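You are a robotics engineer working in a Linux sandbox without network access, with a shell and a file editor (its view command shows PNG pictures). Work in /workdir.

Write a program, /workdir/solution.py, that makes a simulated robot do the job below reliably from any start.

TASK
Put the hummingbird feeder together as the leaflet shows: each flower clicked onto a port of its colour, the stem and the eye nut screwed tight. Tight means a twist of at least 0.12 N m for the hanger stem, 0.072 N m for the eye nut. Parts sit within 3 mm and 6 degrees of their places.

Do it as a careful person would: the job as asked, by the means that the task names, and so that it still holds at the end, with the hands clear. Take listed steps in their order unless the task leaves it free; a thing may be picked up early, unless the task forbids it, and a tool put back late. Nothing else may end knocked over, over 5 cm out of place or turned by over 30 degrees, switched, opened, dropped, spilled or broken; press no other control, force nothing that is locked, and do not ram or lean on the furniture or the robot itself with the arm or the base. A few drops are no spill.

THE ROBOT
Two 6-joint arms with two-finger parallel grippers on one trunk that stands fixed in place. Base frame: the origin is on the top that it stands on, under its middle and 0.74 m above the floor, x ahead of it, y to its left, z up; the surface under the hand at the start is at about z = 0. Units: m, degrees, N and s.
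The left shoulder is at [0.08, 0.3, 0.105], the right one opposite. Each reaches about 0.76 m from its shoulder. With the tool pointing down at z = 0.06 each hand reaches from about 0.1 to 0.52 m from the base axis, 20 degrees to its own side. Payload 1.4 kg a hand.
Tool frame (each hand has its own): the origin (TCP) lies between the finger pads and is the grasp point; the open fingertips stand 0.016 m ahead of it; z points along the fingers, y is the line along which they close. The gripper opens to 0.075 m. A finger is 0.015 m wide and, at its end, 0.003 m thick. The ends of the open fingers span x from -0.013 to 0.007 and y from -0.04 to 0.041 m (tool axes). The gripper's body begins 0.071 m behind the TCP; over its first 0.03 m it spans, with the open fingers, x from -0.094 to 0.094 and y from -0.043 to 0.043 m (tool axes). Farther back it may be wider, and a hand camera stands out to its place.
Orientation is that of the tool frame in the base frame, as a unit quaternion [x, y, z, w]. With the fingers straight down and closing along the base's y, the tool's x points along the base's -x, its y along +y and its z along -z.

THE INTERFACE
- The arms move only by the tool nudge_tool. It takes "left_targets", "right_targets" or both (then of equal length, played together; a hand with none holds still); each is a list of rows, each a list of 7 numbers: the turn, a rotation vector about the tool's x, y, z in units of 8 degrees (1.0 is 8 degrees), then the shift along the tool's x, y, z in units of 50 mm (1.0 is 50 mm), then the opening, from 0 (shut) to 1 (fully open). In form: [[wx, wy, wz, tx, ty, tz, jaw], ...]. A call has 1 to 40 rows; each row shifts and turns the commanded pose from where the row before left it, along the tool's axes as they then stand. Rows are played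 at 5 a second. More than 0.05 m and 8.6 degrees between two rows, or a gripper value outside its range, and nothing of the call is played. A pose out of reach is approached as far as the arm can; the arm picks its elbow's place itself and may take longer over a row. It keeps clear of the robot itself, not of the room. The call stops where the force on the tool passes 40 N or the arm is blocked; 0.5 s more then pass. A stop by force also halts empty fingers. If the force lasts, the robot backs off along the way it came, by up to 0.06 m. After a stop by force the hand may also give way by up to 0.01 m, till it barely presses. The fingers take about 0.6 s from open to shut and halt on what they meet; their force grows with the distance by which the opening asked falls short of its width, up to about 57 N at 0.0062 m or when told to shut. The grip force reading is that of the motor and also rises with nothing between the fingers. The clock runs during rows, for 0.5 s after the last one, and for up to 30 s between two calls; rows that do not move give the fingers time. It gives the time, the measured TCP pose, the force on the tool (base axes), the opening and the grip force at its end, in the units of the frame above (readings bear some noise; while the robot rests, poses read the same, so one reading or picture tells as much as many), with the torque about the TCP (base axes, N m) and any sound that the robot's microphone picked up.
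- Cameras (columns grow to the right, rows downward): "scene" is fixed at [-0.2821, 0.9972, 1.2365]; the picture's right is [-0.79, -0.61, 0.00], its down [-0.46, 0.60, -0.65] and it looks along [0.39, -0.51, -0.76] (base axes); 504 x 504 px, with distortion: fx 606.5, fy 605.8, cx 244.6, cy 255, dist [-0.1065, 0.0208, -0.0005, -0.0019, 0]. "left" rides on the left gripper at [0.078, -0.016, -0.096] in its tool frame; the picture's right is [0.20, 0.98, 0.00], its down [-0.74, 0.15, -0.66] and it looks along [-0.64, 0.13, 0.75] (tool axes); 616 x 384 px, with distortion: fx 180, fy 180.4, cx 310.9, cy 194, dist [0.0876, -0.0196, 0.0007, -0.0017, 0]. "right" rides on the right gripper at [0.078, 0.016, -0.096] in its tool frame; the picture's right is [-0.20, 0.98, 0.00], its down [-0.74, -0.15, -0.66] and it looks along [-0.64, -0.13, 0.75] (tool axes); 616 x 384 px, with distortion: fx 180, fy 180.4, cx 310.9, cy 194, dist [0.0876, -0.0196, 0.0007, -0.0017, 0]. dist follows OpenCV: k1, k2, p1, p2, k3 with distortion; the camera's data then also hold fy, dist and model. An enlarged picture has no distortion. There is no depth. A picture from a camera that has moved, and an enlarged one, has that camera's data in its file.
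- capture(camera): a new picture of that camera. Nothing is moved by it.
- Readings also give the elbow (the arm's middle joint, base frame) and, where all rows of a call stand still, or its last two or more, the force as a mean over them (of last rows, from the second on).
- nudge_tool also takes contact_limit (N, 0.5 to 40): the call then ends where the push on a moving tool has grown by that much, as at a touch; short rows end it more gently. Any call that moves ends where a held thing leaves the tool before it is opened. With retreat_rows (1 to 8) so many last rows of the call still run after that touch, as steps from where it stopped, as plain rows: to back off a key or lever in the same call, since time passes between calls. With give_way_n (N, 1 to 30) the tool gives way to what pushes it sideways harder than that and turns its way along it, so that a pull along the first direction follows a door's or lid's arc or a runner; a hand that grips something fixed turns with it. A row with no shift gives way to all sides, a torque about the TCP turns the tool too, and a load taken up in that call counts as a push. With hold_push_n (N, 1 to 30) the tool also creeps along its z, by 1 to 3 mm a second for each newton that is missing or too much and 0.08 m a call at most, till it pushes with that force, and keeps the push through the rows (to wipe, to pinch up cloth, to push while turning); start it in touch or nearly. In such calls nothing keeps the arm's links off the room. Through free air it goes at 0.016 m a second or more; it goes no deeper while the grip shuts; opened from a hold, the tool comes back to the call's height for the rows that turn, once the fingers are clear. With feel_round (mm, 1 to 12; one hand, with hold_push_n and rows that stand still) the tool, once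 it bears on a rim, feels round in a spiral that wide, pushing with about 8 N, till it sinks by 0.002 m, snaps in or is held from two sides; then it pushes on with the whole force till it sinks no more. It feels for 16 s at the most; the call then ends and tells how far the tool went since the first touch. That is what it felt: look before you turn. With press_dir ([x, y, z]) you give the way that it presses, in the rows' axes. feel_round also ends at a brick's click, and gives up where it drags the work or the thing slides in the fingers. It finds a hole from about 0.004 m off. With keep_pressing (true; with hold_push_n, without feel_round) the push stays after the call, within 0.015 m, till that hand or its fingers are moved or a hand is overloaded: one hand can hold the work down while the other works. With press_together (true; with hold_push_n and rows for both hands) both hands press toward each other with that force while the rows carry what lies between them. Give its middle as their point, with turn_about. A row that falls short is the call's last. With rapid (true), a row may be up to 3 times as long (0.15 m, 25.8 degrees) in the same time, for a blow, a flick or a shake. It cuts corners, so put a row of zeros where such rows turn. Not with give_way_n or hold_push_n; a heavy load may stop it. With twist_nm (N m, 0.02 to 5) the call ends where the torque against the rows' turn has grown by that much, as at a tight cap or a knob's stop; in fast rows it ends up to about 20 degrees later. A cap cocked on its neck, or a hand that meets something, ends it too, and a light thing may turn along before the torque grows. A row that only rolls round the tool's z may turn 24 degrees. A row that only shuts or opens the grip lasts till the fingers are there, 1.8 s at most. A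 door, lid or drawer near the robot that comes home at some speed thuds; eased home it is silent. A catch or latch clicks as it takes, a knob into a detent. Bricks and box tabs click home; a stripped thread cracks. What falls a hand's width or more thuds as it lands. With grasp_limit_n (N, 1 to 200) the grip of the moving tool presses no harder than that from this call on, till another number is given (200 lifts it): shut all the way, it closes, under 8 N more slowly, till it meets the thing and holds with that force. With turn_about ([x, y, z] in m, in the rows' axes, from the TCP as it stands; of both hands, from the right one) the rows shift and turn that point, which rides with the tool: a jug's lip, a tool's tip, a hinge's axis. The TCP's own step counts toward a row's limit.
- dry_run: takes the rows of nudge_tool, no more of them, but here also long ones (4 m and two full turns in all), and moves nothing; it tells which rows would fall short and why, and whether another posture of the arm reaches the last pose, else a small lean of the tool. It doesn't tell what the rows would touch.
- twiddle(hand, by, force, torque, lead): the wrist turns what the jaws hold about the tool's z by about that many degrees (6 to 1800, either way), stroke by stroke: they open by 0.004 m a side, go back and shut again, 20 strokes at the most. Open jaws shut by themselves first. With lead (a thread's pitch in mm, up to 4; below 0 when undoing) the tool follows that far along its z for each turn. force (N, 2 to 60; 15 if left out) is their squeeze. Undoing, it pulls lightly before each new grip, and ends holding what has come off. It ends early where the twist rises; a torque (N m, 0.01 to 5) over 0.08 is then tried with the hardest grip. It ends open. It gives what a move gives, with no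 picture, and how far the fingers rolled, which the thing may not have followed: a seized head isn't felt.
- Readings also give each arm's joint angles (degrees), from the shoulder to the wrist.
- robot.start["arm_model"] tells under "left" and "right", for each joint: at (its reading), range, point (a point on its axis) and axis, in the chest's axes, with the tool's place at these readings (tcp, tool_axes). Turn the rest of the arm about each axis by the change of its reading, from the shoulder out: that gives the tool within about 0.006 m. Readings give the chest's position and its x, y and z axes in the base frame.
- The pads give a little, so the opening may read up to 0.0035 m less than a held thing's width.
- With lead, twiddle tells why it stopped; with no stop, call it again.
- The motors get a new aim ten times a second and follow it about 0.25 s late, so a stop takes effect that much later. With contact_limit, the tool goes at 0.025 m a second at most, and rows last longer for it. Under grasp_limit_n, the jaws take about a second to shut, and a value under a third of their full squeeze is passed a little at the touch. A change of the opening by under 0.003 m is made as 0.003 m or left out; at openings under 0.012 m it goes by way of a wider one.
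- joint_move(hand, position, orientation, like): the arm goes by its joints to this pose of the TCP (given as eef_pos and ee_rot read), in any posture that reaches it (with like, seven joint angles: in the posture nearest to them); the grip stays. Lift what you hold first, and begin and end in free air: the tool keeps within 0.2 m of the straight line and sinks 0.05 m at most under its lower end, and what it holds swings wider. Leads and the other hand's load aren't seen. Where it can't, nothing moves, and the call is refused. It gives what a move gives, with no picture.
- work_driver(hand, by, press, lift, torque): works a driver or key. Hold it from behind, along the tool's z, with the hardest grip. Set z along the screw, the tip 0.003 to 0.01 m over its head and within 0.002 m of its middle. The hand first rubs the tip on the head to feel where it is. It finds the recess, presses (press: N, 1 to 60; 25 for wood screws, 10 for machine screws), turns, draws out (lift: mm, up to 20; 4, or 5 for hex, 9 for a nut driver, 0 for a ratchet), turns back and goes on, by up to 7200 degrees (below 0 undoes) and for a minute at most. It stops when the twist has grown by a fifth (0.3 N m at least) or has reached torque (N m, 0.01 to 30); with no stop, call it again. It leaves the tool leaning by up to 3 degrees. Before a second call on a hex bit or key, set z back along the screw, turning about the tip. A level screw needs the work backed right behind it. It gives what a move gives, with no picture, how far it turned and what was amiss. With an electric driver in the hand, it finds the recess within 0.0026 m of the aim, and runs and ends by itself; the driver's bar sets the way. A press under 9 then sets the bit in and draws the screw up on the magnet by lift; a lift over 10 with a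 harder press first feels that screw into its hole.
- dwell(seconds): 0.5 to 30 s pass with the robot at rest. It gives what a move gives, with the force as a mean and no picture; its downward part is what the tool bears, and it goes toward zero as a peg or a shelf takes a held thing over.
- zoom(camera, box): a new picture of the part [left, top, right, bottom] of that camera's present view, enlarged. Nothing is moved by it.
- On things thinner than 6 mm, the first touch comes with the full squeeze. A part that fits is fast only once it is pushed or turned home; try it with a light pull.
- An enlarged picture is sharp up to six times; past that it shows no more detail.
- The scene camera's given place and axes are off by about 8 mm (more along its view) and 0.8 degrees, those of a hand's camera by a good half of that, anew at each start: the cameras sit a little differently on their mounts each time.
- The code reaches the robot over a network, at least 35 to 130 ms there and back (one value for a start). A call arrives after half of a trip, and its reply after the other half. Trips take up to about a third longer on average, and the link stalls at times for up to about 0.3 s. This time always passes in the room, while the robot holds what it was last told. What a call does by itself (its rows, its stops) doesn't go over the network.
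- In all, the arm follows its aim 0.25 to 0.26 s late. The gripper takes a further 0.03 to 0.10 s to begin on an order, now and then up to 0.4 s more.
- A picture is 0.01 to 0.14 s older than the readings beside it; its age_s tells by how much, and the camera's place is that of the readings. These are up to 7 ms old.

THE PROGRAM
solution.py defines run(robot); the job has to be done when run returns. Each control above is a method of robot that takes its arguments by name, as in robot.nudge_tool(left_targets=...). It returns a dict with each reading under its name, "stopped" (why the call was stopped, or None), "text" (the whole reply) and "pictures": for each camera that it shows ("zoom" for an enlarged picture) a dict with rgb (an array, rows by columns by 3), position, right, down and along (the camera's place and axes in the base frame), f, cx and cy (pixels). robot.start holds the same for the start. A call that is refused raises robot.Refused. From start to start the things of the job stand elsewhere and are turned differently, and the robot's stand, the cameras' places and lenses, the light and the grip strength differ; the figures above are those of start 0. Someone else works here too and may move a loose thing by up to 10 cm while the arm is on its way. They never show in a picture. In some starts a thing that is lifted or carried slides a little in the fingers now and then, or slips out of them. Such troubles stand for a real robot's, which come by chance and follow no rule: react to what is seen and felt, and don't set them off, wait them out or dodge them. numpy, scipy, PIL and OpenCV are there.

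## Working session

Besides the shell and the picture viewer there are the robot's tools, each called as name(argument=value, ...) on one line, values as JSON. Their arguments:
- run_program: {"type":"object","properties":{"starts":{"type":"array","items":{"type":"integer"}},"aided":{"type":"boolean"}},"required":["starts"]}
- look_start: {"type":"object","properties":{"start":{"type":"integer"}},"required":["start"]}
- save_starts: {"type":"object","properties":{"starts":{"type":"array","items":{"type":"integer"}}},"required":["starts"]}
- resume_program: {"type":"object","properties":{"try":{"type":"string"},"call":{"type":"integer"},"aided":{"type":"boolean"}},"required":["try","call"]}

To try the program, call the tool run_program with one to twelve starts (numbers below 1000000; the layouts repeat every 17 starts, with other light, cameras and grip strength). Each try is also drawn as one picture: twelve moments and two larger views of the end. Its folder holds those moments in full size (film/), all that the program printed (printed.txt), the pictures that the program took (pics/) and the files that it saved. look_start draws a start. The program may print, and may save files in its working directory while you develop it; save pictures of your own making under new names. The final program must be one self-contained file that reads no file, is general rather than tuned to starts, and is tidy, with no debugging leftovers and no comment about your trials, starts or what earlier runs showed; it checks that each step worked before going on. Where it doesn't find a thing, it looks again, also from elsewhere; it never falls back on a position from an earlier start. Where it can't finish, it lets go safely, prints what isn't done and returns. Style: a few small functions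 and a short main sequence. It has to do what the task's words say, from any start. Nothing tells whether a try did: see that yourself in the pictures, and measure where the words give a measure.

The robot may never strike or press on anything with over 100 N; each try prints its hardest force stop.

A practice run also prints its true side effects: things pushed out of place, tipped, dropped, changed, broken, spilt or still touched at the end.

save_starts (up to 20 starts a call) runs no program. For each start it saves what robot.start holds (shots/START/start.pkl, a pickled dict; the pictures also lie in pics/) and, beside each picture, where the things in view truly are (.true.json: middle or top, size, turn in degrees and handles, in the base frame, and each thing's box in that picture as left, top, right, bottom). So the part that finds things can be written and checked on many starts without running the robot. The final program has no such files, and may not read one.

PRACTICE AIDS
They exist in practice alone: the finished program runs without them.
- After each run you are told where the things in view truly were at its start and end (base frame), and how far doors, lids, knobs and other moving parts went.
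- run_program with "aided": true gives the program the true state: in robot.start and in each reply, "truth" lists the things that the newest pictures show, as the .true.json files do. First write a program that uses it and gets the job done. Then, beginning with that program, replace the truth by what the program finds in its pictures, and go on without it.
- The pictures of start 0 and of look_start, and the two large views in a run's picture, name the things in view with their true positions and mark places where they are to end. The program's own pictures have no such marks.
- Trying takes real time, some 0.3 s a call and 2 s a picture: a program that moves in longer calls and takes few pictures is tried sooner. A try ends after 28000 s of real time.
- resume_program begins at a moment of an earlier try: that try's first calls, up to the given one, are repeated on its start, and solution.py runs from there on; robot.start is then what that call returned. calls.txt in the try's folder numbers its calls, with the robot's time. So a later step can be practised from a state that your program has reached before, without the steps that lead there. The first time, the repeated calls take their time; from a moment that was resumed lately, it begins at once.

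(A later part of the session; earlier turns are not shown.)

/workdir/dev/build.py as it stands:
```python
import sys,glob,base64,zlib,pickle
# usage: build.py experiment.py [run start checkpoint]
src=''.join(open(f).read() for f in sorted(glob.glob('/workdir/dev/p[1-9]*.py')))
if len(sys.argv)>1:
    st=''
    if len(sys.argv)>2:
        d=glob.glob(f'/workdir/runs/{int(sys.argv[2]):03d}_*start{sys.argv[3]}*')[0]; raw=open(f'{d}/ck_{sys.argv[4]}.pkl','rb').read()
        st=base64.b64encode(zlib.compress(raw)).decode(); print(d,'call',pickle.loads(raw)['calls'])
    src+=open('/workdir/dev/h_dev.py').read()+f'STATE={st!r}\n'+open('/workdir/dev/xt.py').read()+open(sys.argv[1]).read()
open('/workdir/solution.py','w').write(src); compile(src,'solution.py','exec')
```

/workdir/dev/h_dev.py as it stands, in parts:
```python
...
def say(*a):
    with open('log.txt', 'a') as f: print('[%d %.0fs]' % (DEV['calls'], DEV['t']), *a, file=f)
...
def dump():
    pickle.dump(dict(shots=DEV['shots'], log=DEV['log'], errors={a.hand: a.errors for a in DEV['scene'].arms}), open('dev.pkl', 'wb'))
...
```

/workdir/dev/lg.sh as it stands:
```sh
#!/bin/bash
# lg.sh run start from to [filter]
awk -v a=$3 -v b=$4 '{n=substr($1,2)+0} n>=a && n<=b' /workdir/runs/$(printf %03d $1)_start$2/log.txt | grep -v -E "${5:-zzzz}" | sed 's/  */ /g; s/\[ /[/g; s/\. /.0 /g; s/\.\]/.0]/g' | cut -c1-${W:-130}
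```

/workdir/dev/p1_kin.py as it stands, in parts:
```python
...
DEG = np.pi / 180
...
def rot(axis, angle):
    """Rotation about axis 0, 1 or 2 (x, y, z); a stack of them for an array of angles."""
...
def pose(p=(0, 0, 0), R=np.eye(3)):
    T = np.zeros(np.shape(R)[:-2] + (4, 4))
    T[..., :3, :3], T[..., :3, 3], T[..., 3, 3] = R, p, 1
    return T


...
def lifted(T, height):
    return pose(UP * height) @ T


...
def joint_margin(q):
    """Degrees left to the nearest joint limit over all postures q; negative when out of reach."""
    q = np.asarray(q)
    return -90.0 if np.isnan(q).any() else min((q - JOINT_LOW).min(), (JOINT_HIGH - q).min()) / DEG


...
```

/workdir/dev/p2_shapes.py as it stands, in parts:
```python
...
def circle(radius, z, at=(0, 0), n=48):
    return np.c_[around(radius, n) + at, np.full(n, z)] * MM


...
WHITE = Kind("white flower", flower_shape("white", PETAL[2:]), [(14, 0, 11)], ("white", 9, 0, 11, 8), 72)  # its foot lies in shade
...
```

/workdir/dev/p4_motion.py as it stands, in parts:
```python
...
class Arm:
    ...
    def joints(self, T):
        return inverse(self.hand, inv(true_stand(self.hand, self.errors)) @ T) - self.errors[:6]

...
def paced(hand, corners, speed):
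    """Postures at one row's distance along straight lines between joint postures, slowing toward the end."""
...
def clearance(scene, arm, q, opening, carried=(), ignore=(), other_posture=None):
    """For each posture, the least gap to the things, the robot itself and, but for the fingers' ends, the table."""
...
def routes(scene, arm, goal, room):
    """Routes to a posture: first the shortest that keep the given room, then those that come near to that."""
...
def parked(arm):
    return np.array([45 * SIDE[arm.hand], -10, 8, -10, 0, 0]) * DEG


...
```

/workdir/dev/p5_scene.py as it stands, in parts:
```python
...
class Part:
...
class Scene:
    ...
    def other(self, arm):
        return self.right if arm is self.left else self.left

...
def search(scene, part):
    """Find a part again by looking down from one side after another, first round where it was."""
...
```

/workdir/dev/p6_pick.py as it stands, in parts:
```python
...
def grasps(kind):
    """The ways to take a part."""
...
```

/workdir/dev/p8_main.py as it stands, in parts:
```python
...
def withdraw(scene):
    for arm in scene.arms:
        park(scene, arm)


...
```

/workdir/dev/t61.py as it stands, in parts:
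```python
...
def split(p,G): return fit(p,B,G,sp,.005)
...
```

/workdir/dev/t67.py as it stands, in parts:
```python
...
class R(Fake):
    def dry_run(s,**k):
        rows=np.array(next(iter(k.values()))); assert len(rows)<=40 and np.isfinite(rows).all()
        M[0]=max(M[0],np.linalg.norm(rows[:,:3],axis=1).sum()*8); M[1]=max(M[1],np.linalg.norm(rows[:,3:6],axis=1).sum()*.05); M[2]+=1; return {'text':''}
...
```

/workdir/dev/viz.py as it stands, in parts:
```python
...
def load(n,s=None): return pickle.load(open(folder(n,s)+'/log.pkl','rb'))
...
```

```bash
cd /workdir/dev; W=200 ./lg.sh 27 82 150 500 "GUARDED|creep|held|look basin|press|align|tap|click" | sed 's/nudge_tool None .* can: //; s/; the commanded pose.*//' | head -70; grep GUARDED /workdir/runs/027_start82/log.txt | awk '{n=substr($1,2)+0} n>320' | sed 's/  */ /g; s/ hand would fall short//; s/the arm would meet//' | cut -c1-125 | awk 'NR%6==1' | head -24
```

```text
[150 179s] bring right [66.0 34.0 -21.0 -12.0 2.0 -29.0] lean 2 w 26.0
[167 198s] ~ nudge_tool None heard: snap
[171 202s] look yellow flower True [186.6 58.3 51.1] tilt [-0.0 -0.0]
[171 202s] CK 5 mount yellow flower real 471 cpu 25
[176 202s] grasp right [89.0 -11.0 42.0 -22.0 5.0 -23.0]
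[177 207s] ~ nudge_tool stopped in row 12 (right hand): the arm was blocked (arm near the robot's body)
[180 207s] grasp right [123.0 -20.0 47.0 -22.0 -5.0 51.0]
[181 209s] ~ row 5 (row 5: joint 4 at its end (1 is at the shoulder); short by 0.039 m and 8.0 degrees)
[197 214s] travel right [-45.0 -10.0 8.0 -10.0 0.0 0.0] lean 13
[198 214s] grasp left [-93.0 41.0 -28.0 -22.0 -14.0 -53.0]
[199 219s] ~ nudge_tool stopped in row 21 (left hand): the arm was blocked (arm near the robot's body)
[200 219s] look yellow flower True [34.9 -158.8 2.8] tilt [0.0 0.0]
[201 220s] ~ row 2 (row 2: the arm would meet the robot's body; short by 0.008 m and 1.0 degrees)
[203 222s] look yellow flower True [31.3 -158.3 3.6] tilt [0.0 0.0]
[207 229s] felt [34.3 -155.7 7.5] 1.0
[209 231s] ~ row 2 (row 2: the arm would meet the robot's body; short by 0.004 m and 1.0 degrees)
[210 232s] ~ row 1 (row 1: the arm would meet the robot's body; short by 0.004 m and 0.0 degrees)
[213 236s] FAILED: the yellow flower was not caught
[215 241s] travel left [45.0 -10.0 8.0 -10.0 0.0 0.0] lean 13
[216 241s] grasp right [91.0 -18.0 43.0 -24.0 2.0 -24.0]
[218 244s] look yellow flower True [24.9 -154.0 0.4] tilt [-0.0 -0.0]
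[219 246s] ~ row 3 (row 3: the arm would meet the robot's body; short by 0.003 m and 0.0 degrees)
[221 247s] look yellow flower True [24.4 -154.1 0.6] tilt [-0.0 -0.0]
[222 249s] felt [23.9 -154.8 2.0 ] 5.8
[224 251s] ~ row 2 (row 2: the arm would meet the robot's body; short by 0.004 m and 1.0 degrees)
[225 252s] ~ row 2 (row 2: the arm would meet the robot's body; short by 0.004 m and 2.0 degrees)
[229 255s] picked yellow flower right [23.9 -154.8] lean 1
[231 261s] travel right [51.0 32.0 -18.0 -13.0 1.0 -81.0] lean 1
[232 261s] bring right [51.0 33.0 -18.0 -13.0 2.0 -81.0] lean 1 w 26.0
[243 274s] rest -0.1
[261 294s] rest -0.0
[271 306s] ~ nudge_tool None heard: snap
[275 311s] look yellow flower True [276.7 46.6 50.6] tilt [-0.0 0.0]
[275 311s] CK 6 mount yellow flower real 709 cpu 29
[277 315s] travel right [-45.0 -10.0 8.0 -10.0 0.0 0.0] lean 13
[278 315s] grasp left [-33.0 42.0 -27.0 -14.0 -0.0 35.0]
[280 318s] look white flower True [387.0 57.0 4.8] tilt [-0.0 -0.0]
[282 320s] look white flower True [387.6 55.2 5.2] tilt [-0.0 -0.0]
[284 324s] felt [389.3 55.6 2.3] 9.0
[290 329s] picked white flower left [389.3 55.6] lean 1
[292 333s] travel left [-55.0 33.0 -19.0 -13.0 -1.0 0.0] lean 1
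[293 333s] bring left [-55.0 33.0 -19.0 -13.0 -1.0 1.0] lean 1 w 26.2
[310 352s] ~ nudge_tool None heard: snap
[314 356s] look white flower True [269.8 -1.5 54.2] tilt [-0.0 0.0]
[314 356s] CK 7 mount white flower real 817 cpu 30
[316 360s] travel left [45.0 -10.0 8.0 -10.0 0.0 0.0] lean 12
[317 360s] grasp right [75.0 -10.0 39.0 -28.0 2.0 56.0]
[319 364s] look white flower True [142.0 -120.5 4.2] tilt [0.0 -0.0]
[321 366s] look white flower True [142.8 -120.9 3.8] tilt [0.0 -0.0]
[322 368s] felt [142.1 -119.7 1.5] 7.4
[327 372s] picked white flower right [142.1 -119.7] lean 0
[329 375s] travel right [68.0 24.0 -7.0 -15.0 1.0 -1.0] lean 1
[330 375s] bring right [68.0 24.0 -7.0 -15.0 1.0 -2.0] lean 1 w 26.2
[340 388s] ~ nudge_tool None heard: snap
[344 392s] look white flower True [177.9 5.0 52.9] tilt [-0.0 -0.0]
[344 392s] CK 8 mount white flower real 903 cpu 31
[346 396s] travel right [-45.0 -10.0 8.0 -10.0 0.0 0.0] lean 13
[361 396s] grasp left [-129.0 -13.0 45.0 -32.0 15.0 -90.0]
[362 407s] ~ nudge_tool stopped in row 29 (left hand): the arm was blocked (arm near the robot's body)
[364 414s] travel left [45.0 -10.0 8.0 -10.0 0.0 0.0] lean 12
[439 414s] grasp right [101.0 25.0 -3.0 -18.0 9.0 109.0]
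[440 438s] ~ row 7 (row 7: joint 4 at its end (1 is at the shoulder); short by 0.026 m and 5.0 degrees)
[442 441s] travel right [-45.0 -10.0 8.0 -10.0 0.0 0.0] lean 15
[453 441s] grasp right [97.0 21.0 3.0 -35.0 12.0 39.0]
[454 451s] ~ row 29 (row 29: the arm would meet the robot's body; short by 0.01 m and 2.0 degrees)
[455 451s] look white flower True [4.1 80.9 3.3] tilt [0.0 -0.0]
[456 452s] ~ row 1 (row 1: the arm would meet the robot's body; short by 0.012 m and 1.0 degrees)
[457 453s] ~ row 2 (row 2: the arm would meet the robot's body; short by 0.01 m and 1.0 degrees)
[458 453s] look white flower True [2.1 81.1 3.2] tilt [0.0 -0.0]
[459 454s] ~ row 1 (row 1: the arm would meet the robot's body; short by 0.015 m and 2.0 degrees)
[347 396s] GUARDED left 16 pick [-116. -12. 40. -28. -1. -103.] left: row 16, 18, 22, 23 (row 16:  the robot's body; short by
[353 396s] GUARDED left 25 pick [-116. -6. 35. -29. -1. -68.] left: row 23, 24, 25, 26, 27, 28, 29, 30, 31, 32 (row 23:  the 
[359 396s] GUARDED right 23 pick [ 89. 35. -15. -15. 8. -59.] right: row 25, 26, 27 (row 25:  the robot's body; short by 0.02
[369 414s] GUARDED left 27 pick [-116. -12. 40. -28. -1. -103.] left: row 29, 30, 33, 34 (row 29:  the robot's body; short by
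[375 414s] GUARDED right 25 pick [100. 27. -6. -26. 7. 37.] right: row 24, 25, 26, 27, 28, 29, 30, 31, 32 (row 24:  the robot
[381 414s] GUARDED right 23 pick [ 99. 23. -1. -28. -13. -69.] right: row 22, 23, 24, 25, 26, 27, 28, 29, 30 (row 22:  the ro
[387 414s] GUARDED right 24 pick [ 95. 27. -5. -24. -6. -66.] right: row 23, 24, 25, 26, 27, 28, 30, 31 (row 23:  the robot's
[393 414s] GUARDED right 18 pick [ 86. 40. -21. -9. 15. -56.] right: row 20 (row 20:  the robot's body; short by 0.014 m and 
[399 414s] GUARDED right 23 pick [101. 26. -4. -23. 9. 72.] right: row 22, 23, 24, 25, 26, 27, 28, 29, 30 (row 22:  the robot
[405 414s] GUARDED right 16 pick [ 98. 21. 3. -37. -7. -32.] right: row 15, 16, 18, 19, 20 (row 15:  the robot's body; short 
[411 414s] GUARDED left 16 pick [-93. -9. 38. -28. -1. 90.] left: row 15, 16, 17, 18, 19, 20, 21, 22, 23 (row 15:  the robot'
[417 414s] GUARDED left 19 pick [-105. -15. 41. -42. -3. -6.] left: row 18, 19, 20, 21, 22, 23, 24, 25, 26 (row 18:  the robo
[423 414s] GUARDED right 19 pick [ 88. 24. 2. -25. 10. -94.] right: row 18, 19, 20, 21, 22, 23, 24, 25, 26 (row 18:  the robo
[429 414s] GUARDED left 20 pick [-106. -14. 41. -40. 7. 29.] left: row 18, 19, 20, 21, 22, 23, 24, 25, 26, 27 (row 18:  the r
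[435 414s] GUARDED left 16 pick [-106. -8. 35. -24. 15. 103.] left: row 14, 15, 16, 17, 18, 19, 20, 21, 22, 23 (row 14:  the 
[445 441s] GUARDED right 27 pick [100. 27. -6. -26. 7. 37.] right: row 26, 27, 28, 29, 30, 31, 32, 33, 34 (row 26:  the robot
[451 441s] GUARDED left 20 pick [-100. -9. 37. -26. 7. 96.] left: row 19, 20, 21, 22, 23, 24, 25, 26, 27 (row 19:  the robot'
[471 464s] GUARDED left 15 pick [-100. -9. 36. -26. 7. 96.] left: row 14, 15, 16, 17, 18, 19, 20, 21, 22 (row 14:  the robot'
[477 464s] GUARDED left 26 pick [-109. -9. 35. -29. -8. -74.] left: row 24, 25, 26, 27, 28, 29, 30, 31, 32, 33 (row 24:  the 
[483 464s] GUARDED right 19 pick [ 89. 35. -15. -14. 8. -59.] right: row 18, 19, 21, 22, 23 (row 18:  the robot's body; short
[489 464s] GUARDED left 15 pick [-122. -13. 42. -30. 7. -97.] left: row 16, 17, 20, 21, 22 (row 16:  the robot's body; short 
```

```bash
cd /workdir/dev; cat > x11.py <<'EOF'
import re
def body(scene):
    withdraw(scene); out=[]; t0=_time.time(); keep=[scene.feeder]
    for at,yaw in [((-.001,.082),-77),((.027,-.159),0),((.122,-.394),-13),((.033,-.421),-48)]:
        part=Part(WHITE,pose([*at,.002],rot(2,yaw*DEG))); scene.parts=keep+[part]
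        for arm in scene.arms:
            rb=arm.robot._r
            for gi,g in enumerate(grasps(WHITE)):
                T=part.pose@g; q=np.array([arm.joints(lifted(T,h)) for h in (0,.04)])
                if joint_margin(q)<2 or gi%10<1: continue
                gap=clearance(scene,arm,q,.04,ignore=[part],other_posture=parked(scene.other(arm))).min()
                if gap<-.004: continue
                arm.opening=.04; route=next(routes(scene,arm,q[1],.025),None)
                if route is None: continue
                path=paced(arm.hand,[arm.q,*route],1); path=path[::-1-len(path)//16][::-1]; res=[]
                for radii in ((0.1,6),(10,15)):
                    W=[arm.joints(pose(s)@T) for r in radii for h in (40,16,-4) for s in circle(r,h,n=4)]
                    if np.isnan(W).any(): break
                    rows=copy.copy(arm).rows([*path,*W],0); text=rb.dry_run(**{arm.hand+'_targets':rows})['text']
                    m=re.search(r'row ([\d, ]+) \(',text); bad=[int(v)-len(path)-1 for v in m[1].split(',')] if m else []
                    res.append((bad,text))
                    if bad: break
                out.append((at,arm.hand,gi,q,gap,len(path),res))
        say(at,len(out),_time.time()-t0); pickle.dump(out,open('dry.pkl','wb'))
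EOF
python3 build.py x11.py 27 82 8
```

```text
/workdir/runs/027_start82 call 344
```

resume_program(try="027_start82", call=344)

```text
start 82: the program ran to its end; ended at 433 s after 223 calls; force stops 0; side effects: none; picture: runs/028_start82/film.png
truly, at the start (base frame, m): nectar basin middle [0.238, 0.277, 0.042], turned 93.0 degrees; perch ring middle [0.284, 0.498, 0.006], turned -85.0 degrees; feeder cover middle [0.236, 0.03, 0.011], turned -125.0 degrees; sealing ring middle [0.283, 0.771, 0.004], turned -117.0 degrees; rain guard middle [0.52, 0.136, 0.014], turned 26.0 degrees; ant moat middle [0.249, -0.223, 0.013], turned 153.0 degrees; white feeding flower middle [0.137, -0.118, 0.006], turned -119.0 degrees; yellow feeding flower middle [0.161, -0.233, 0.006], turned 67.0 degrees; white feeding flower middle [0.385, 0.055, 0.006], turned -104.0 degrees; white feeding flower middle [-0.001, 0.082, 0.006], turned -77.0 degrees; hanger stem middle [0.251, 0.681, 0.061], turned -103.0 degrees; eye nut middle [0.029, 0.645, 0.013], turned 165.0 degrees; leaflet middle [0.54, 0.486, 0.133], turned -95.0 degrees; notched upright middle [0.315, -0.665, 0.043], turned -82.0 degrees
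truly, at the end (base frame, m): nectar basin middle [0.226, 0.028, 0.042], turned 42.0 degrees; perch ring middle [0.225, 0.029, 0.036], turned 171.0 degrees; feeder cover middle [0.226, 0.028, 0.053], turned -128.0 degrees; sealing ring middle [0.283, 0.771, 0.004], turned -117.0 degrees; rain guard middle [0.52, 0.136, 0.014], turned 26.0 degrees; ant moat middle [0.249, -0.223, 0.013], turned 153.0 degrees; yellow feeding flower middle [0.218, -0.024, 0.054], turned -84.0 degrees; white feeding flower middle [0.176, 0.008, 0.054], turned 176.0 degrees; yellow feeding flower middle [0.184, 0.061, 0.054], turned 112.0 degrees; white feeding flower middle [0.267, -0.005, 0.054], turned -164.0 degrees; yellow feeding flower middle [0.275, 0.047, 0.054], turned -100.0 degrees; white feeding flower middle [-0.001, 0.082, 0.006], turned -77.0 degrees; hanger stem middle [0.251, 0.681, 0.061], turned -103.0 degrees; eye nut middle [0.029, 0.645, 0.013], turned 165.0 degrees; green treat drum middle [0.205, -0.675, 0.019], turned -83.0 degrees; notched upright middle [0.315, -0.665, 0.043], turned -82.0 degrees
last CK None fails 0 real 980 cpu 22 rss 99
```

```bash
cd /workdir/dev; cat > t68.py <<'EOF'
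from dv import *
np.set_printoptions(precision=0,suppress=True,linewidth=220)
O=pickle.load(open('/workdir/runs/028_start82/dry.pkl','rb')); last=None
for at,h,gi,q,gap,n,res in O:
    k=len(res)-1; bad,text=res[-1]
    if not bad: ok='15'
    elif bad[0]<0: ok='route' if bad[0]<-2 else 'end'
    else: ok=str([[-1,0],[6,10]][k][bad[0]//12])+'(%s)'%'anb'[bad[0]%12//4]
    why='' if not bad else 'J' if 'joint' in text.split('(')[1][:30] else ''
    if (at,h)!=last: print('\n',at,h); last=(at,h)
    print('y%d l%d g%.0f:%s%s'%(gi//10,gi%10*8-32,gap*1e3,ok,why),end=' | ')
EOF
python3 t68.py
```

```text
 (-0.001, 0.082) left
y0 l16 g-1:route | y0 l24 g4:end | y0 l32 g10:0(a) | y0 l40 g17:10(n) | y1 l-24 g-1:end | y1 l-16 g-0:-1(n) | y1 l-8 g1:-1(n) | y1 l0 g-1:-1(n) | y1 l8 g-0:-1(n) | y1 l16 g2:end | y1 l24 g5:end | y1 l32 g8:-1(b) | y1 l40 g10:-1(b) | y2 l-24 g8:-1(n) | y2 l-16 g7:-1(b) | y2 l-8 g6:end | y2 l0 g5:-1(b) | y5 l-24 g17:10(a) | y5 l-16 g17:10(n) | y6 l-24 g11:0(n) | y6 l-16 g10:0(a) | y6 l-8 g9:0(a) | y6 l0 g7:end | y6 l8 g5:end | y6 l16 g4:end | y6 l24 g3:-1(n) | y7 l-24 g1:end | y7 l-16 g0:end | y7 l-8 g2:end | y7 l0 g2:end | y7 l8 g2:end | y7 l16 g3:end | y7 l24 g4:-1(b) | y7 l32 g6:-1(b) | y7 l40 g7:0(n) | y8 l8 g-3:end | y8 l16 g-1:end | y8 l24 g4:end | y8 l32 g9:-1(b) | y8 l40 g2:-1(n) | y9 l8 g-3:end | y9 l16 g3:end | y9 l24 g10:0(a) | y9 l32 g17:10(b) | y9 l40 g15:6(b) | 
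 (-0.001, 0.082) right
y1 l-24 g-1:end | y1 l-16 g-0:end | y2 l-24 g8:end | y2 l-16 g7:end | y2 l-8 g6:end | y2 l0 g5:end | y2 l8 g4:end | y2 l16 g3:end | y2 l24 g1:end | y3 l-8 g11:0(n) | y3 l0 g12:end | y3 l8 g11:-1(n) | y3 l16 g8:end | y3 l24 g-4:end | y5 l0 g-3:0(n) | y5 l8 g-1:-1(n) | y5 l16 g3:-1(n) | y5 l24 g2:end | y5 l32 g-2:end | y5 l40 g-2:end | y6 l0 g1:end | y6 l8 g5:end | y6 l16 g4:end | y6 l24 g3:end | y6 l32 g1:end | y7 l8 g2:end | y7 l16 g3:end | y7 l24 g4:end | y7 l32 g3:end | 
 (0.027, -0.159) left
y0 l-24 g10:-1(n) | y0 l-16 g10:-1(n) | y0 l-8 g10:-1(n) | y0 l0 g11:-1(b) | y0 l8 g11:-1(n) | y4 l-8 g-1:10(a) | y4 l0 g8:0(b) | y4 l8 g17:-1(b) | y5 l8 g12:end | y5 l16 g11:end | y5 l24 g11:-1(b) | y5 l32 g11:-1(b) | y5 l40 g11:-1(b) | y6 l8 g12:end | y6 l16 g14:-1(n) | y6 l24 g15:-1(b) | y6 l32 g16:-1(b) | y6 l40 g17:0(b) | y7 l8 g8:end | y7 l16 g7:end | y7 l24 g1:-1(n) | y8 l8 g6:end | y8 l16 g14:-1(b) | y8 l24 g19:6(b) | y8 l32 g9:15 | y8 l40 g1:-1(b) | y9 l0 g10:end | y9 l8 g14:end | y9 l16 g17:end | y9 l24 g13:-1(n) | y9 l32 g5:-1(b) | 
 (0.027, -0.159) right
y0 l-24 g10:end | y0 l-16 g10:end | y0 l-8 g10:end | y0 l0 g11:end | y0 l8 g11:end | y0 l16 g12:end | y0 l24 g12:end | y0 l32 g13:end | y1 l-24 g16:0(a) | y1 l-16 g17:0(a) | y1 l-8 g16:-1(n) | y1 l0 g16:-1(n) | y1 l8 g15:end | y1 l16 g13:end | y1 l24 g12:end | y1 l32 g10:end | y1 l40 g9:end | y2 l-24 g-3:-1(n) | y2 l-16 g7:-1(n) | y2 l-8 g14:-1(b) | y2 l0 g2:0(a) | y3 l-16 g8:route | y3 l-8 g1:end | y4 l-24 g20:end | y4 l-16 g20:end | y4 l-8 g19:-1(a) | y4 l0 g18:-1(n) | y4 l8 g17:-1(n) | y4 l16 g16:-1(n) | y4 l24 g13:-1(n) | y4 l32 g11:-1(n) | y4 l40 g9:-1(n) | y5 l-16 g13:end | y5 l-8 g13:end | y5 l0 g12:end | y5 l8 g12:end | y5 l16 g11:end | y5 l24 g11:end | y6 l-8 g-2:end | y9 l-24 g3:route |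 y9 l-16 g5:end | y9 l-8 g6:end | y9 l0 g8:end | 
 (0.122, -0.394) right
y0 l-24 g12:0(b) | y0 l-16 g14:0(n) | y0 l-8 g15:0(b) | y0 l0 g12:0(a) | y0 l8 g9:end | y0 l16 g5:end | y0 l24 g1:end | y1 l-24 g7:-1(n) | y1 l-16 g6:-1(n) | y1 l-8 g2:-1(n) | y1 l0 g-4:-1(n) | y6 l-24 g2:-1(n) | y6 l-16 g3:-1(n) | y6 l-8 g4:-1(n) | y6 l0 g5:end | y6 l8 g4:-1(n) | y6 l16 g-2:-1(a) | y7 l-24 g8:-1(b) | y7 l-16 g8:-1(n) | y7 l-8 g7:-1(n) | y7 l0 g7:-1(n) | y7 l8 g7:-1(n) | y7 l16 g7:end | y7 l24 g5:end | y7 l32 g-1:route | y8 l-24 g6:0(a) | 
 (0.033, -0.421) right
y0 l-24 g3:route | y0 l-16 g3:route | y0 l-8 g3:route | y0 l0 g2:route | y0 l8 g2:end | y0 l16 g2:end | y0 l24 g2:end | y0 l32 g2:end | y1 l-24 g-2:route | y1 l-16 g-1:route | y1 l-8 g-1:route | y1 l0 g-3:route | y1 l8 g-3:route | y1 l16 g-0:route | y5 l-8 g0:end | y5 l0 g-2:end | y5 l8 g-2:end | y6 l-24 g9:route | y6 l-16 g9:route | y6 l-8 g8:route | y6 l0 g7:route | y6 l8 g6:route | y6 l16 g5:route | y6 l24 g4:route | y6 l32 g2:route | y7 l-24 g16:route | y7 l-16 g16:route | y7 l-8 g15:route | y7 l0 g14:route | y7 l8 g13:route | y7 l16 g11:route | y7 l24 g10:route | y7 l32 g8:route | y7 l40 g-2:route | y8 l-24 g9:-1(n) | y8 l-16 g-2:-1(n) | y9 l-24 g8:end | y9 l-16 g1:end | y9 l32 g-3:route | 
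```

```bash
cd /workdir/dev; cat taps.py; cat > t69.py <<'EOF'
import glob,re,sys
num=lambda t:[float(v) for v in re.findall(r'-?\d+\.?\d*',t)]
for d in sorted(glob.glob('/workdir/runs/%03d_start*'%int(sys.argv[1]))):
    s=d.split('start')[1]; cur=[]; head=''
    for l in open(d+'/log.txt'):
        x=l.split('] ',1)[-1]; n=l.split()[0][1:] if l.strip() else ''
        if x.startswith('picked'): kind=x.split()[1]+' '+x.split()[2]; cur=[]; G=[]
        if x.startswith('bring'): head='%s %s %s %s'%(s,n,kind,x.split()[1][0]+x.split('lean ')[1].split()[0])
        if x.startswith('aligned'): a=num(x)[:2]
        if x.startswith('tap'): v=num(x); cur.append('%.1f,%.1f>%.1f,%.1f z%.1f'%(*a,*v[:3]))
        if x.startswith('slid') and cur: v=num(x); cur[-1]+=' S%.1f,%.1f,%.1f'%tuple(v[:3])
        if (x.startswith('CK') or x.startswith('FAILED')) and cur:
            if re.search(sys.argv[2],kind) and len(cur)>=int(sys.argv[3]): print(head,' | '.join(cur),x[:2])
            cur=[]
EOF
python3 t69.py 27 guard 1; python3 t69.py 27 seal 1
```

```text
import sys,re,numpy as np,glob
num=lambda t:[float(v) for v in re.findall(r'-?\d+\.?\d*',t)]
n=int(sys.argv[1]); pat=sys.argv[2]
for d in sorted(glob.glob(f'/workdir/runs/{n:03d}_start*')):
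    s=d.split('start')[1]
    if sys.argv[3:] and s not in sys.argv[3:]: continue
    cur=None
    for l in open(d+'/log.txt'):
        m=re.match(r'\[(\d+) (\d+)s\] (.*)',l)
        if not m: continue
        x=m[3]
        if x.startswith('held'): held=num(x.split('width')[1])[:4]
        if x.startswith('picked'): cur=[s,m[1],x.split()[1][0]+re.search(r' (l|r)\w+ \[',x)[1]+x.split()[-1],'g%s'%held[1:]] if re.search(pat,x) else None; k=0
        if cur is None: continue
        if x.startswith('tap'):
            v=num(x); k+=1
            if k<=7: cur.append('| %.1f,%.1f z%.1f'%tuple(v[:3]))
        if x.startswith('press') and k<=7: cur.append('%.1f'%num(x)[3])
        if x.startswith(('CK','FAILED')): print(*cur,'n=%d'%k,'OK' if x[0]=='C' else x[8:40]); cur=None
70 502 rain guard r33 -0.0,-0.0>1.4,0.3 z44.9 S1.5,0.7,-0.8 CK
71 546 rain guard r34 -0.7,0.1>1.4,-0.6 z48.9 | 2.9,-1.2>5.2,-1.1 z49.0 | 5.1,-0.5>5.6,-0.5 z49.4 | 1.7,-0.6>4.7,-0.7 z49.4 | 3.2,1.1>4.2,0.9 z48.6 | 4.0,-2.0>5.7,-1.8 z49.3 | 6.2,-1.1>7.8,-1.3 z49.2 | 0.8,-0.6>0.8,-0.1 z41.4 S1.2,-0.1,-0.9 CK
72 688 rain guard r32 0.3,-0.1>0.1,-0.3 z44.4 S0.0,0.2,-0.4 CK
73 574 rain guard l25 -0.2,-0.0>-0.4,-0.1 z42.6 S-0.9,-1.8,-0.6 CK
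74 529 rain guard r32 0.3,0.2>2.1,0.1 z49.8 | 1.9,-0.1>5.0,-0.9 z49.9 | 3.1,-0.4>5.1,-0.3 z49.7 | 1.4,0.2>-0.6,-0.3 z38.7 S-0.8,-1.3,-0.7 CK
75 700 rain guard r24 0.3,-0.8>0.9,0.1 z43.7 S0.1,0.3,0.6 CK
76 792 rain guard l41 0.7,-0.0>1.7,0.5 z45.6 S2.8,-0.2,-2.0 CK
78 560 rain guard l32 -0.7,0.0>3.9,0.0 z49.8 | 1.6,0.4>4.5,0.4 z49.8 | 3.3,-0.1>4.9,0.2 z50.0 | 0.5,0.0>1.5,-0.1 z49.8 | 1.5,1.4>4.1,1.8 z50.0 | 2.3,-0.9>2.0,-0.2 z49.7 | 5.3,0.4>5.9,0.5 z49.5 | -0.4,0.2>-1.2,0.1 z43.0 S-0.7,-1.9,-0.9 CK
79 441 rain guard r25 0.5,-0.4>-0.3,0.3 z45.4 S-0.6,0.6,0.3 CK
83 520 rain guard r24 -0.1,-0.2>-0.1,-0.4 z50.3 | 1.2,0.3>1.2,-0.4 z43.3 S0.6,-1.8,-0.1 CK
84 503 rain guard r23 -0.5,-0.3>0.3,0.7 z44.2 S0.4,1.5,-0.1 CK
70 340 sealing ring l1 0.5,0.1>0.3,0.4 z19.9 | 1.1,-0.1>1.1,-0.6 z12.7 S0.4,-0.8,0.7 CK
71 394 sealing ring l16 0.1,0.0>-0.1,0.1 z12.0 S-0.2,-1.2,0.6 CK
72 524 sealing ring l0 0.7,-0.6>0.1,0.2 z13.1 S-0.1,-1.1,0.7 CK
73 393 sealing ring l14 -0.8,0.1>0.4,-0.4 z13.5 S-0.4,-0.7,0.1 CK
74 383 sealing ring r8 0.0,0.1>0.5,-0.2 z13.9 S-0.1,-0.2,0.4 CK
75 542 sealing ring l1 -0.5,-0.6>0.2,-0.8 z15.0 S-0.3,-1.4,0.7 CK
76 394 sealing ring l15 -0.5,-0.1>-0.4,-0.4 z18.8 | 1.0,0.9>2.3,-0.0 z12.7 S3.2,-1.5,9.6 | 1.9,-0.1>3.2,0.2 z19.5 | 0.4,0.2>-1.0,0.1 z17.5 | 1.2,1.6>1.9,0.7 z13.3 S2.3,-1.2,9.6 | 0.9,-1.4>2.3,-0.9 z13.6 S2.8,0.0,7.7 | 3.2,1.0>4.3,0.7 z19.7 | -1.4,-0.2>1.5,0.5 z15.7 FA
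76 526 sealing ring l1 0.3,0.1>-0.9,-0.0 z18.0 | 0.6,0.3>1.8,0.4 z11.5 S1.0,0.0,1.8 | 2.7,0.8>3.1,0.4 z18.4 | -0.4,0.1>-1.1,0.4 z17.9 | 1.2,0.8>1.0,0.9 z12.9 S0.9,0.1,3.7 | 0.9,-1.5>0.3,-0.9 z10.5 S-0.1,-0.5,3.6 | 4.2,0.3>4.6,0.1 z19.9 | -1.3,0.5>-1.3,0.5 z19.3 FA
76 652 sealing ring l1 -0.2,0.1>0.8,-0.2 z14.5 S0.2,-0.9,0.3 CK
78 398 sealing ring l6 -0.2,-0.3>-0.3,-0.5 z19.9 | 1.5,-0.1>2.2,0.2 z14.0 S0.4,0.3,0.7 CK
79 308 sealing ring l1 -0.6,-0.4>-0.2,-0.5 z13.8 S0.5,-1.2,-0.5 CK
83 370 sealing ring l1 -0.1,-0.2>0.1,-0.3 z13.6 S-0.1,0.4,-0.1 CK
84 330 sealing ring l1 0.3,-0.1>-0.6,-0.3 z19.1 | 1.9,0.5>1.4,0.1 z12.4 S1.6,-1.4,-0.1 CK
```

```bash
cd /workdir/dev; mkdir -p bak9; cp p*.py bak9/; wc -l p*.py; cat p4_motion.py
```

```text
  154 p1_kin.py
   91 p2_shapes.py
  224 p3_vision.py
   76 p3b_cal.py
  286 p4_motion.py
  138 p5_scene.py
  278 p6_pick.py
  253 p7_mount.py
   50 p8_main.py
 1550 total


# -------------------------------------------------------------------- motion

FULL_OPENING = 0.075
STIFFNESS = np.array([80, 85, 80, 10, 10, 10])  # N m per radian
RUN_UP = np.array([1.2, 1.5, 2, -3, -1.5, 1]) * DEG  # the joints' last stretch toward a pin
ONWARD = np.sign(RUN_UP)


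def friction(q):
    """How far each joint trails its aim; the shoulder's share grows with its load."""
    return np.array([0.34, max(0.55, 0.85 + np.sin(q[1])), 0.86, 0.74, 0.62, 0.62]) * DEG


def yielding(hand, q, force):
    """How far the joints give when the tool pushes with a force."""
    T = forward(hand, q)
    return pose_error(forward(hand, q + np.eye(6) * 1e-5), T)[:, :3] @ force / 1e-5 / STIFFNESS


class Failed(Exception):
    """A step did not work out."""


class Arm:
    """One arm: its readings, corrected by its calibration, and its moves by postures."""

    def __init__(self, robot, hand):
        self.robot, self.hand, self.errors = robot, hand, USUAL_ERRORS
        self.read(robot.start)
        self.aim, self.way, self.push, self.opening = self.q, np.zeros(6), 0.0, FULL_OPENING
        self.held, self.grip, self.held_width = None, None, 0.0  # the part in the fingers, its pose in the tool's frame and its width

    def read(self, reply):
        self.reply, self.width = reply, reply[self.hand + "_width"]
        axes = Rotation.from_quat(reply[self.hand + "_ee_rot"]).as_matrix()
        self.q = inverse(self.hand, pose(reply[self.hand + "_eef_pos"], axes), stretch=1)

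    def tool(self, q=None):
        return true_tool(self.hand, self.errors, self.q if q is None else q)

    def camera(self, q=None):
        return self.tool(q) @ camera_mount(self.hand, self.errors)

    def joints(self, T):
        return inverse(self.hand, inv(true_stand(self.hand, self.errors)) @ T) - self.errors[:6]

    def reach(self, T):
        q = self.joints(T)
        if joint_margin(q) < -2.5:
            raise Failed("out of the %s arm's reach" % self.hand)
        return q

    def row(self, aim):
        """The row from the present aim to another."""
        step = inv(forward(self.hand, self.aim)) @ forward(self.hand, aim)
        return np.r_[turn_vector(step[:3, :3]) / (8 * DEG), step[:3, 3] / 0.05, self.opening / FULL_OPENING].tolist()

    def rows(self, postures, pushes):
        """Rows that lead each joint by as much as it trails, and by as much as it gives under a downward push."""
        rest, rows = self.q, []
        for q, push in zip(postures, np.broadcast_to(pushes, len(postures))):
            moving, give = (abs(q - rest) > 0.1 * DEG) | ((q - rest) * self.way > 0.01 * DEG), yielding(self.hand, q, -UP)
            self.way, rest = np.where(moving, np.sign(q - rest), self.way), np.where(moving, q, rest)
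            aim = np.where(moving, q + friction(q) * self.way, self.aim - give * self.push) + give * push
            rows.append(self.row(aim))
            self.aim, self.push = aim, push
        return rows

    def may_go(self, postures, further=(), opening=None):
        """Whether the robot finds the postures, and further ones with another opening, clear of itself."""
        twin = copy.copy(self)
        rows = twin.rows(postures, 0)
        twin.opening = opening
        return "would meet" not in self.robot.dry_run(**{self.hand + "_targets": rows + twin.rows(further, 0)})["text"]

    def photo(self, points=None, margin=0.0):
        """A picture of the whole view, or one enlarged to show the points with a margin round them."""
        centre = half = np.array([308.0, 192.0])
        if points is not None:
            P = np.vstack([apply(inv(self.camera()), points) + offset for offset in np.r_[np.eye(3), -np.eye(3)] * margin])
            pixels = 190 * P[:, :2] / np.maximum(P[:, 2:], 0.01)
            shown = (abs(pixels) < 1.1 * centre).all(1)
            pixels = centre + pixels[shown | ~shown.any()]
            half = half * np.clip((np.ptp(pixels, axis=0) / 2 / half).max(), 1 / 5, 1)
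            centre = np.clip((pixels.min(0) + pixels.max(0)) / 2, half, 2 * centre - half)
        data = self.robot.zoom(camera=self.hand, box=np.r_[centre - half, centre + half].round().tolist())["pictures"]["zoom"]
        picture = Picture(data, self.camera(), self.hand, self.q)
        picture.hide(hand_shape(self.width), self.tool())
        return picture


def play(moves, touching=False, push=0.0, **options):
    """Run postures, given as lists of one length by arm, and note where the arms got to."""
    robot = next(iter(moves)).robot
    reply = robot.nudge_tool(**{arm.hand + "_targets": arm.rows(postures, push) for arm, postures in moves.items()}, **options)
    cut_short = bool(reply["stopped"]) or "out of reach" in reply["text"]
    for arm in moves:
        before = arm.q
        arm.read(reply)
        if cut_short or not touching:
            slid = cut_short | ((arm.q - before) * arm.way > 0.15 * DEG)
            lag = friction(arm.q)
            arm.aim, arm.push = arm.q + np.where(slid, lag * arm.way, np.clip(arm.aim - arm.q, -lag, lag)), 0.0
        if arm.held and arm.opening == 0 and arm.width < 0.4 * arm.held_width:
            part, arm.held = arm.held, None
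            part.pose, part.lost = pose(arm.tool()[:3, 3] * (1, 1, 0)), True
            raise Failed("the %s slipped out of the fingers" % part.kind.name)
    return reply


def paced(hand, corners, speed):
    """Postures at one row's distance along straight lines between joint postures, slowing toward the end."""
    path = np.vstack([np.linspace(a, b, 12) for a, b in zip(corners, corners[1:])])
    T = forward(hand, path)
    steps = pose_error(T[1:], T[:-1])
    rows = np.maximum(np.linalg.norm(steps[:, :3], axis=1) / 0.05, np.linalg.norm(steps[:, 3:], axis=1) / (11 * DEG)) / speed
    run = np.r_[0, np.cumsum(rows + 1e-9)]
    left = np.r_[0, 0.15, 0.5, np.arange(1.1, run[-1], 1)]
    return np.array([np.interp(run[-1] - left[left < run[-1]][::-1], run, joint) for joint in path.T]).T


def sweep(routes, speed=1.0, touching=False):
    """Move arms together through their routes' postures."""
    paths = {arm: paced(arm.hand, [arm.q, *route], speed) for arm, route in routes.items()}
    n = max(map(len, paths.values())) + 1
    for first in range(0, n, 40):
        rows = np.arange(first, min(first + 40, n))
        reply = play({arm: path[np.minimum(rows, len(path) - 1)] for arm, path in paths.items()}, touching, rapid=True)
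        if reply["stopped"]:
            break
    return reply


def between(A, B, n):
    """n poses on the straight way from A to B."""
    return [nudged(A, pose_error(B, A) * k / n) for k in range(1, n + 1)]


def slide(arm, T, speed=0.3, touching=False):
    """Move the tool along a straight line."""
    return sweep({arm: [arm.reach(P) for P in between(arm.tool(), T, 4)]}, speed, touching)


def creep(arm, T, point, touching=False):
    """Bring a point of the tool's frame to its place for the pose T with no joint turning back, since that is never exact."""
    weights, now = np.array([1, 1, 1, 0.02, 0.02, 0.005]), arm.tool() @ pose(point)
    slopes = pose_error(arm.tool(arm.q + np.diag(ONWARD) * 1e-4) @ pose(point), now) / 1e-4
    steps = nnls((slopes * weights).T, pose_error(T @ pose(point), now) * weights)[0]
    return sweep({arm: [arm.q + steps * ONWARD]}, 0.15, touching)


def press(arm, push):
    """Change the downward push of a resting tool, in N."""
    pushes = np.r_[np.linspace(arm.push, push, 2 + int(abs(push - arm.push) / 4)), push]
    return play({arm: [arm.q] * len(pushes)}, True, pushes, rapid=True)


def set_jaws(arm, opening, **options):
    arm.opening = min(opening, FULL_OPENING)
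    return play({arm: [arm.q]}, True, **options)


# ----------------------------------------------------------------- clearance

# The robot's fixed parts, with the room that it keeps round them, as rods: two ends and a radius.
STANDS = [((0, 0, 0), (0, 0, 0.034), 0.055), ((0.01, 0, 0.1), (-0.19, 0, 0.56), 0.03)] + [
    (arm_base(hand) + a, arm_base(hand) + b, radius) for hand in SIDE
    for a, b, radius in [((0, 0, 0), (0, 0, 0.068), 0.07), ((0, -0.07, 0.018), (0, 0.07, 0.018), 0.04)]]


def hand_spheres(hand, opening):
    """Spheres (x, y, z, radius) in the tool's frame that enclose the hand; the two fingertips come first."""
    y = opening / 2 / MM
    finger = [(0, y + 2, 11, 5), (-3, y + 4, -4, 10), (-8, y + 8, -25, 15), (-10, y + 12, -52, 19), (-40, y + 12, -54, 19),
              (-75, y + 10, -66, 16), (-44, 30, -82, 33)]
    body = [(-44, 0, -120, 35), (-44, 0, -170, 55), (40, -8 * SIDE[hand], -110, 13), (85, -17 * SIDE[hand], -104, 22)]
    return np.array([(a, side * b, c, r) for a, b, c, r in finger for side in (1, -1)] + body) * MM


def arm_spheres(arm, q, opening, carried=()):
    """Centres and radii of spheres round the hand, what it carries and the forearm, for a stack of postures."""
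    _, elbow, knuckle, wrist, _ = skeleton(arm.hand, q)
    spheres = np.vstack([hand_spheres(arm.hand, opening), *carried])
    links = [elbow + (knuckle - elbow) * share for share in np.linspace(0, 1, 5)] + [wrist]
    return np.hstack([apply(arm.tool(q), spheres[:, :3]), np.stack(links, 1)]), np.r_[spheres[:, 3], [0.045] * len(links)]


def part_spheres(kind, grip):
    rims = [circle(radius, z, n=6 + int(radius / 5)) for radius, *ends in kind.body for z in ends]
    return [np.insert(apply(grip, rim), 3, 0, axis=1) for rim in rims]


def gap_to_rod(points, a, b, radius):
    rod = np.subtract(b, a)
    share = np.clip(((points - a) * rod).sum(-1) / (rod ** 2).sum(-1), 0, 1)
    return np.linalg.norm(points - a - share[..., None] * rod, axis=-1) - radius


def clearance(scene, arm, q, opening, carried=(), ignore=(), other_posture=None):
    """For each posture, the least gap to the things, the robot itself and, but for the fingers' ends, the table."""
    q = np.atleast_2d(q)
    points, radii = arm_spheres(arm, q, opening, carried)
    shoulder, elbow = (joint[:, None] for joint in skeleton(arm.hand, q)[:2])
    gaps = [(gap_to_rod(points, *rod) + radii) / 2 + 0.01 for rod in STANDS]  # these are rough, and count half
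    gaps.append(points[..., 2] + 0.02 * (radii < 0.012))
    gaps.append(np.where(np.arange(len(radii)) < len(radii) - 6, gap_to_rod(points, shoulder, elbow, 0.038), 1))
    other = scene.other(arm)
    other_posture = other.q if other_posture is None else other_posture
    centres, sizes = arm_spheres(other, other_posture[None], other.opening)
    gaps.append((np.linalg.norm(points[:, :, None] - centres[0, 6:], axis=-1) - sizes[6:]).min(-1) - 0.02)
    gaps.append(gap_to_rod(points, *skeleton(other.hand, other_posture)[:2], 0.05))
    x, y, z = np.moveaxis(apply(inv(scene.leaflet), points), -1, 0)
    gaps.append(np.max([z * np.sin(LEAFLET_SLOPE) - x * np.cos(LEAFLET_SLOPE), abs(y) - 0.215, z - 0.27, x - 0.2], axis=0))
    for part in set(scene.parts) - {arm.held, *ignore}:
        x, y, z = np.moveaxis(points - part.place, -1, 0)
        for radius, bottom, top in np.array(part.kind.body) * MM:
            gaps.append(np.hypot(np.maximum(np.hypot(x, y) - radius, 0), np.maximum(np.maximum(bottom - z, z - top), 0)))
    return (np.min(gaps, axis=0) - radii).min(1)


def routes(scene, arm, goal, room):
    """Routes to a posture: first the shortest that keep the given room, then those that come near to that."""
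    carried = part_spheres(arm.held.kind, arm.grip) if arm.held else ()
    ends, tight = clearance(scene, arm, [arm.q, goal], arm.opening, carried), []
    for size in np.linspace(0, 1, 150):
        rise = size * (np.array([0, -25, -12, 10, 0, 0]) + scene.random.normal(size=(2, 6)) * (12, 15, 15, 20, 8, 30)) * DEG
        share = np.sort(scene.random.random(2) * 2 - 0.5).clip(0, 1)[:, None]
        route = [*np.clip(arm.q + (goal - arm.q) * share + rise, JOINT_LOW, JOINT_HIGH), goal]
        path = paced(arm.hand, [arm.q, *route], 0.4)
        tips = arm.tool(path)[:, :3, 3]
        wanted = np.min([ends[k] - 0.002 + 0.25 * np.linalg.norm(tips - arm.tool(q)[:3, 3], axis=1) for k, q in enumerate((arm.q, goal))], axis=0)
        shortfall = (np.minimum(wanted, room) - clearance(scene, arm, path, arm.opening, carried)).max(initial=0)
        if shortfall <= 0:
            yield route
        elif shortfall < room - 0.01:
            tight.append((shortfall, route))
    yield from (route for _, route in sorted(tight, key=first))


def sketch(arm, route):
    """A route as no more postures than one dry run takes."""
    path = paced(arm.hand, [arm.q, *route], 1)
    return path[::-1 - len(path) // 30][::-1]


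def free_route(scene, arm, goal, room=0.025):
    """The first route that the robot allows; failing that, the first of all."""
    options = []
    for route in itertools.islice(routes(scene, arm, goal, room), 0, 30, 3):
        options.append(route)
        if arm.may_go(sketch(arm, route)):
            return route
    if not options:
        raise Failed("no free way for the %s arm" % arm.hand)
    return options[0]


def travel(scene, arm, goal, speed=1.0):
    """Go to a posture round whatever is in the way, more widely if the robot holds the arm up."""
    for room in (0.025, 0.04, 0.055):
        sweep({arm: free_route(scene, arm, goal, room)}, speed)
        if abs(arm.q - goal).max() < 5 * DEG:
            return
    raise Failed("the %s arm is held up" % arm.hand)


def parked(arm):
    return np.array([45 * SIDE[arm.hand], -10, 8, -10, 0, 0]) * DEG


def park(scene, arm):
    if abs(arm.q - parked(arm)).max() > 5 * DEG:
        travel(scene, arm, parked(arm))


def awkwardness(scene, arm, T, opening, rise=0.04, carried=(), ignore=()):
    """How badly a tool pose, and the way down to it, suit an arm; infinite where they cannot be had."""
    q = np.array([arm.joints(lifted(T, height)) for height in (0, rise)])
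    margin, lean = joint_margin(q), slant(-T[:3, 2]) / DEG
    if margin < 0 or lean > 88:
        return np.inf
    gap = clearance(scene, arm, q, opening, carried, ignore, parked(scene.other(arm))).min()
    return np.inf if gap < -0.002 else (max(0, 0.02 - gap) * 250 + max(0, 9 - margin) / 4 + lean / 15
                                        + (q[0, 5] / (70 * DEG)) ** 2 + max(0, -15 - q[0, 2] / DEG) / 8)
```

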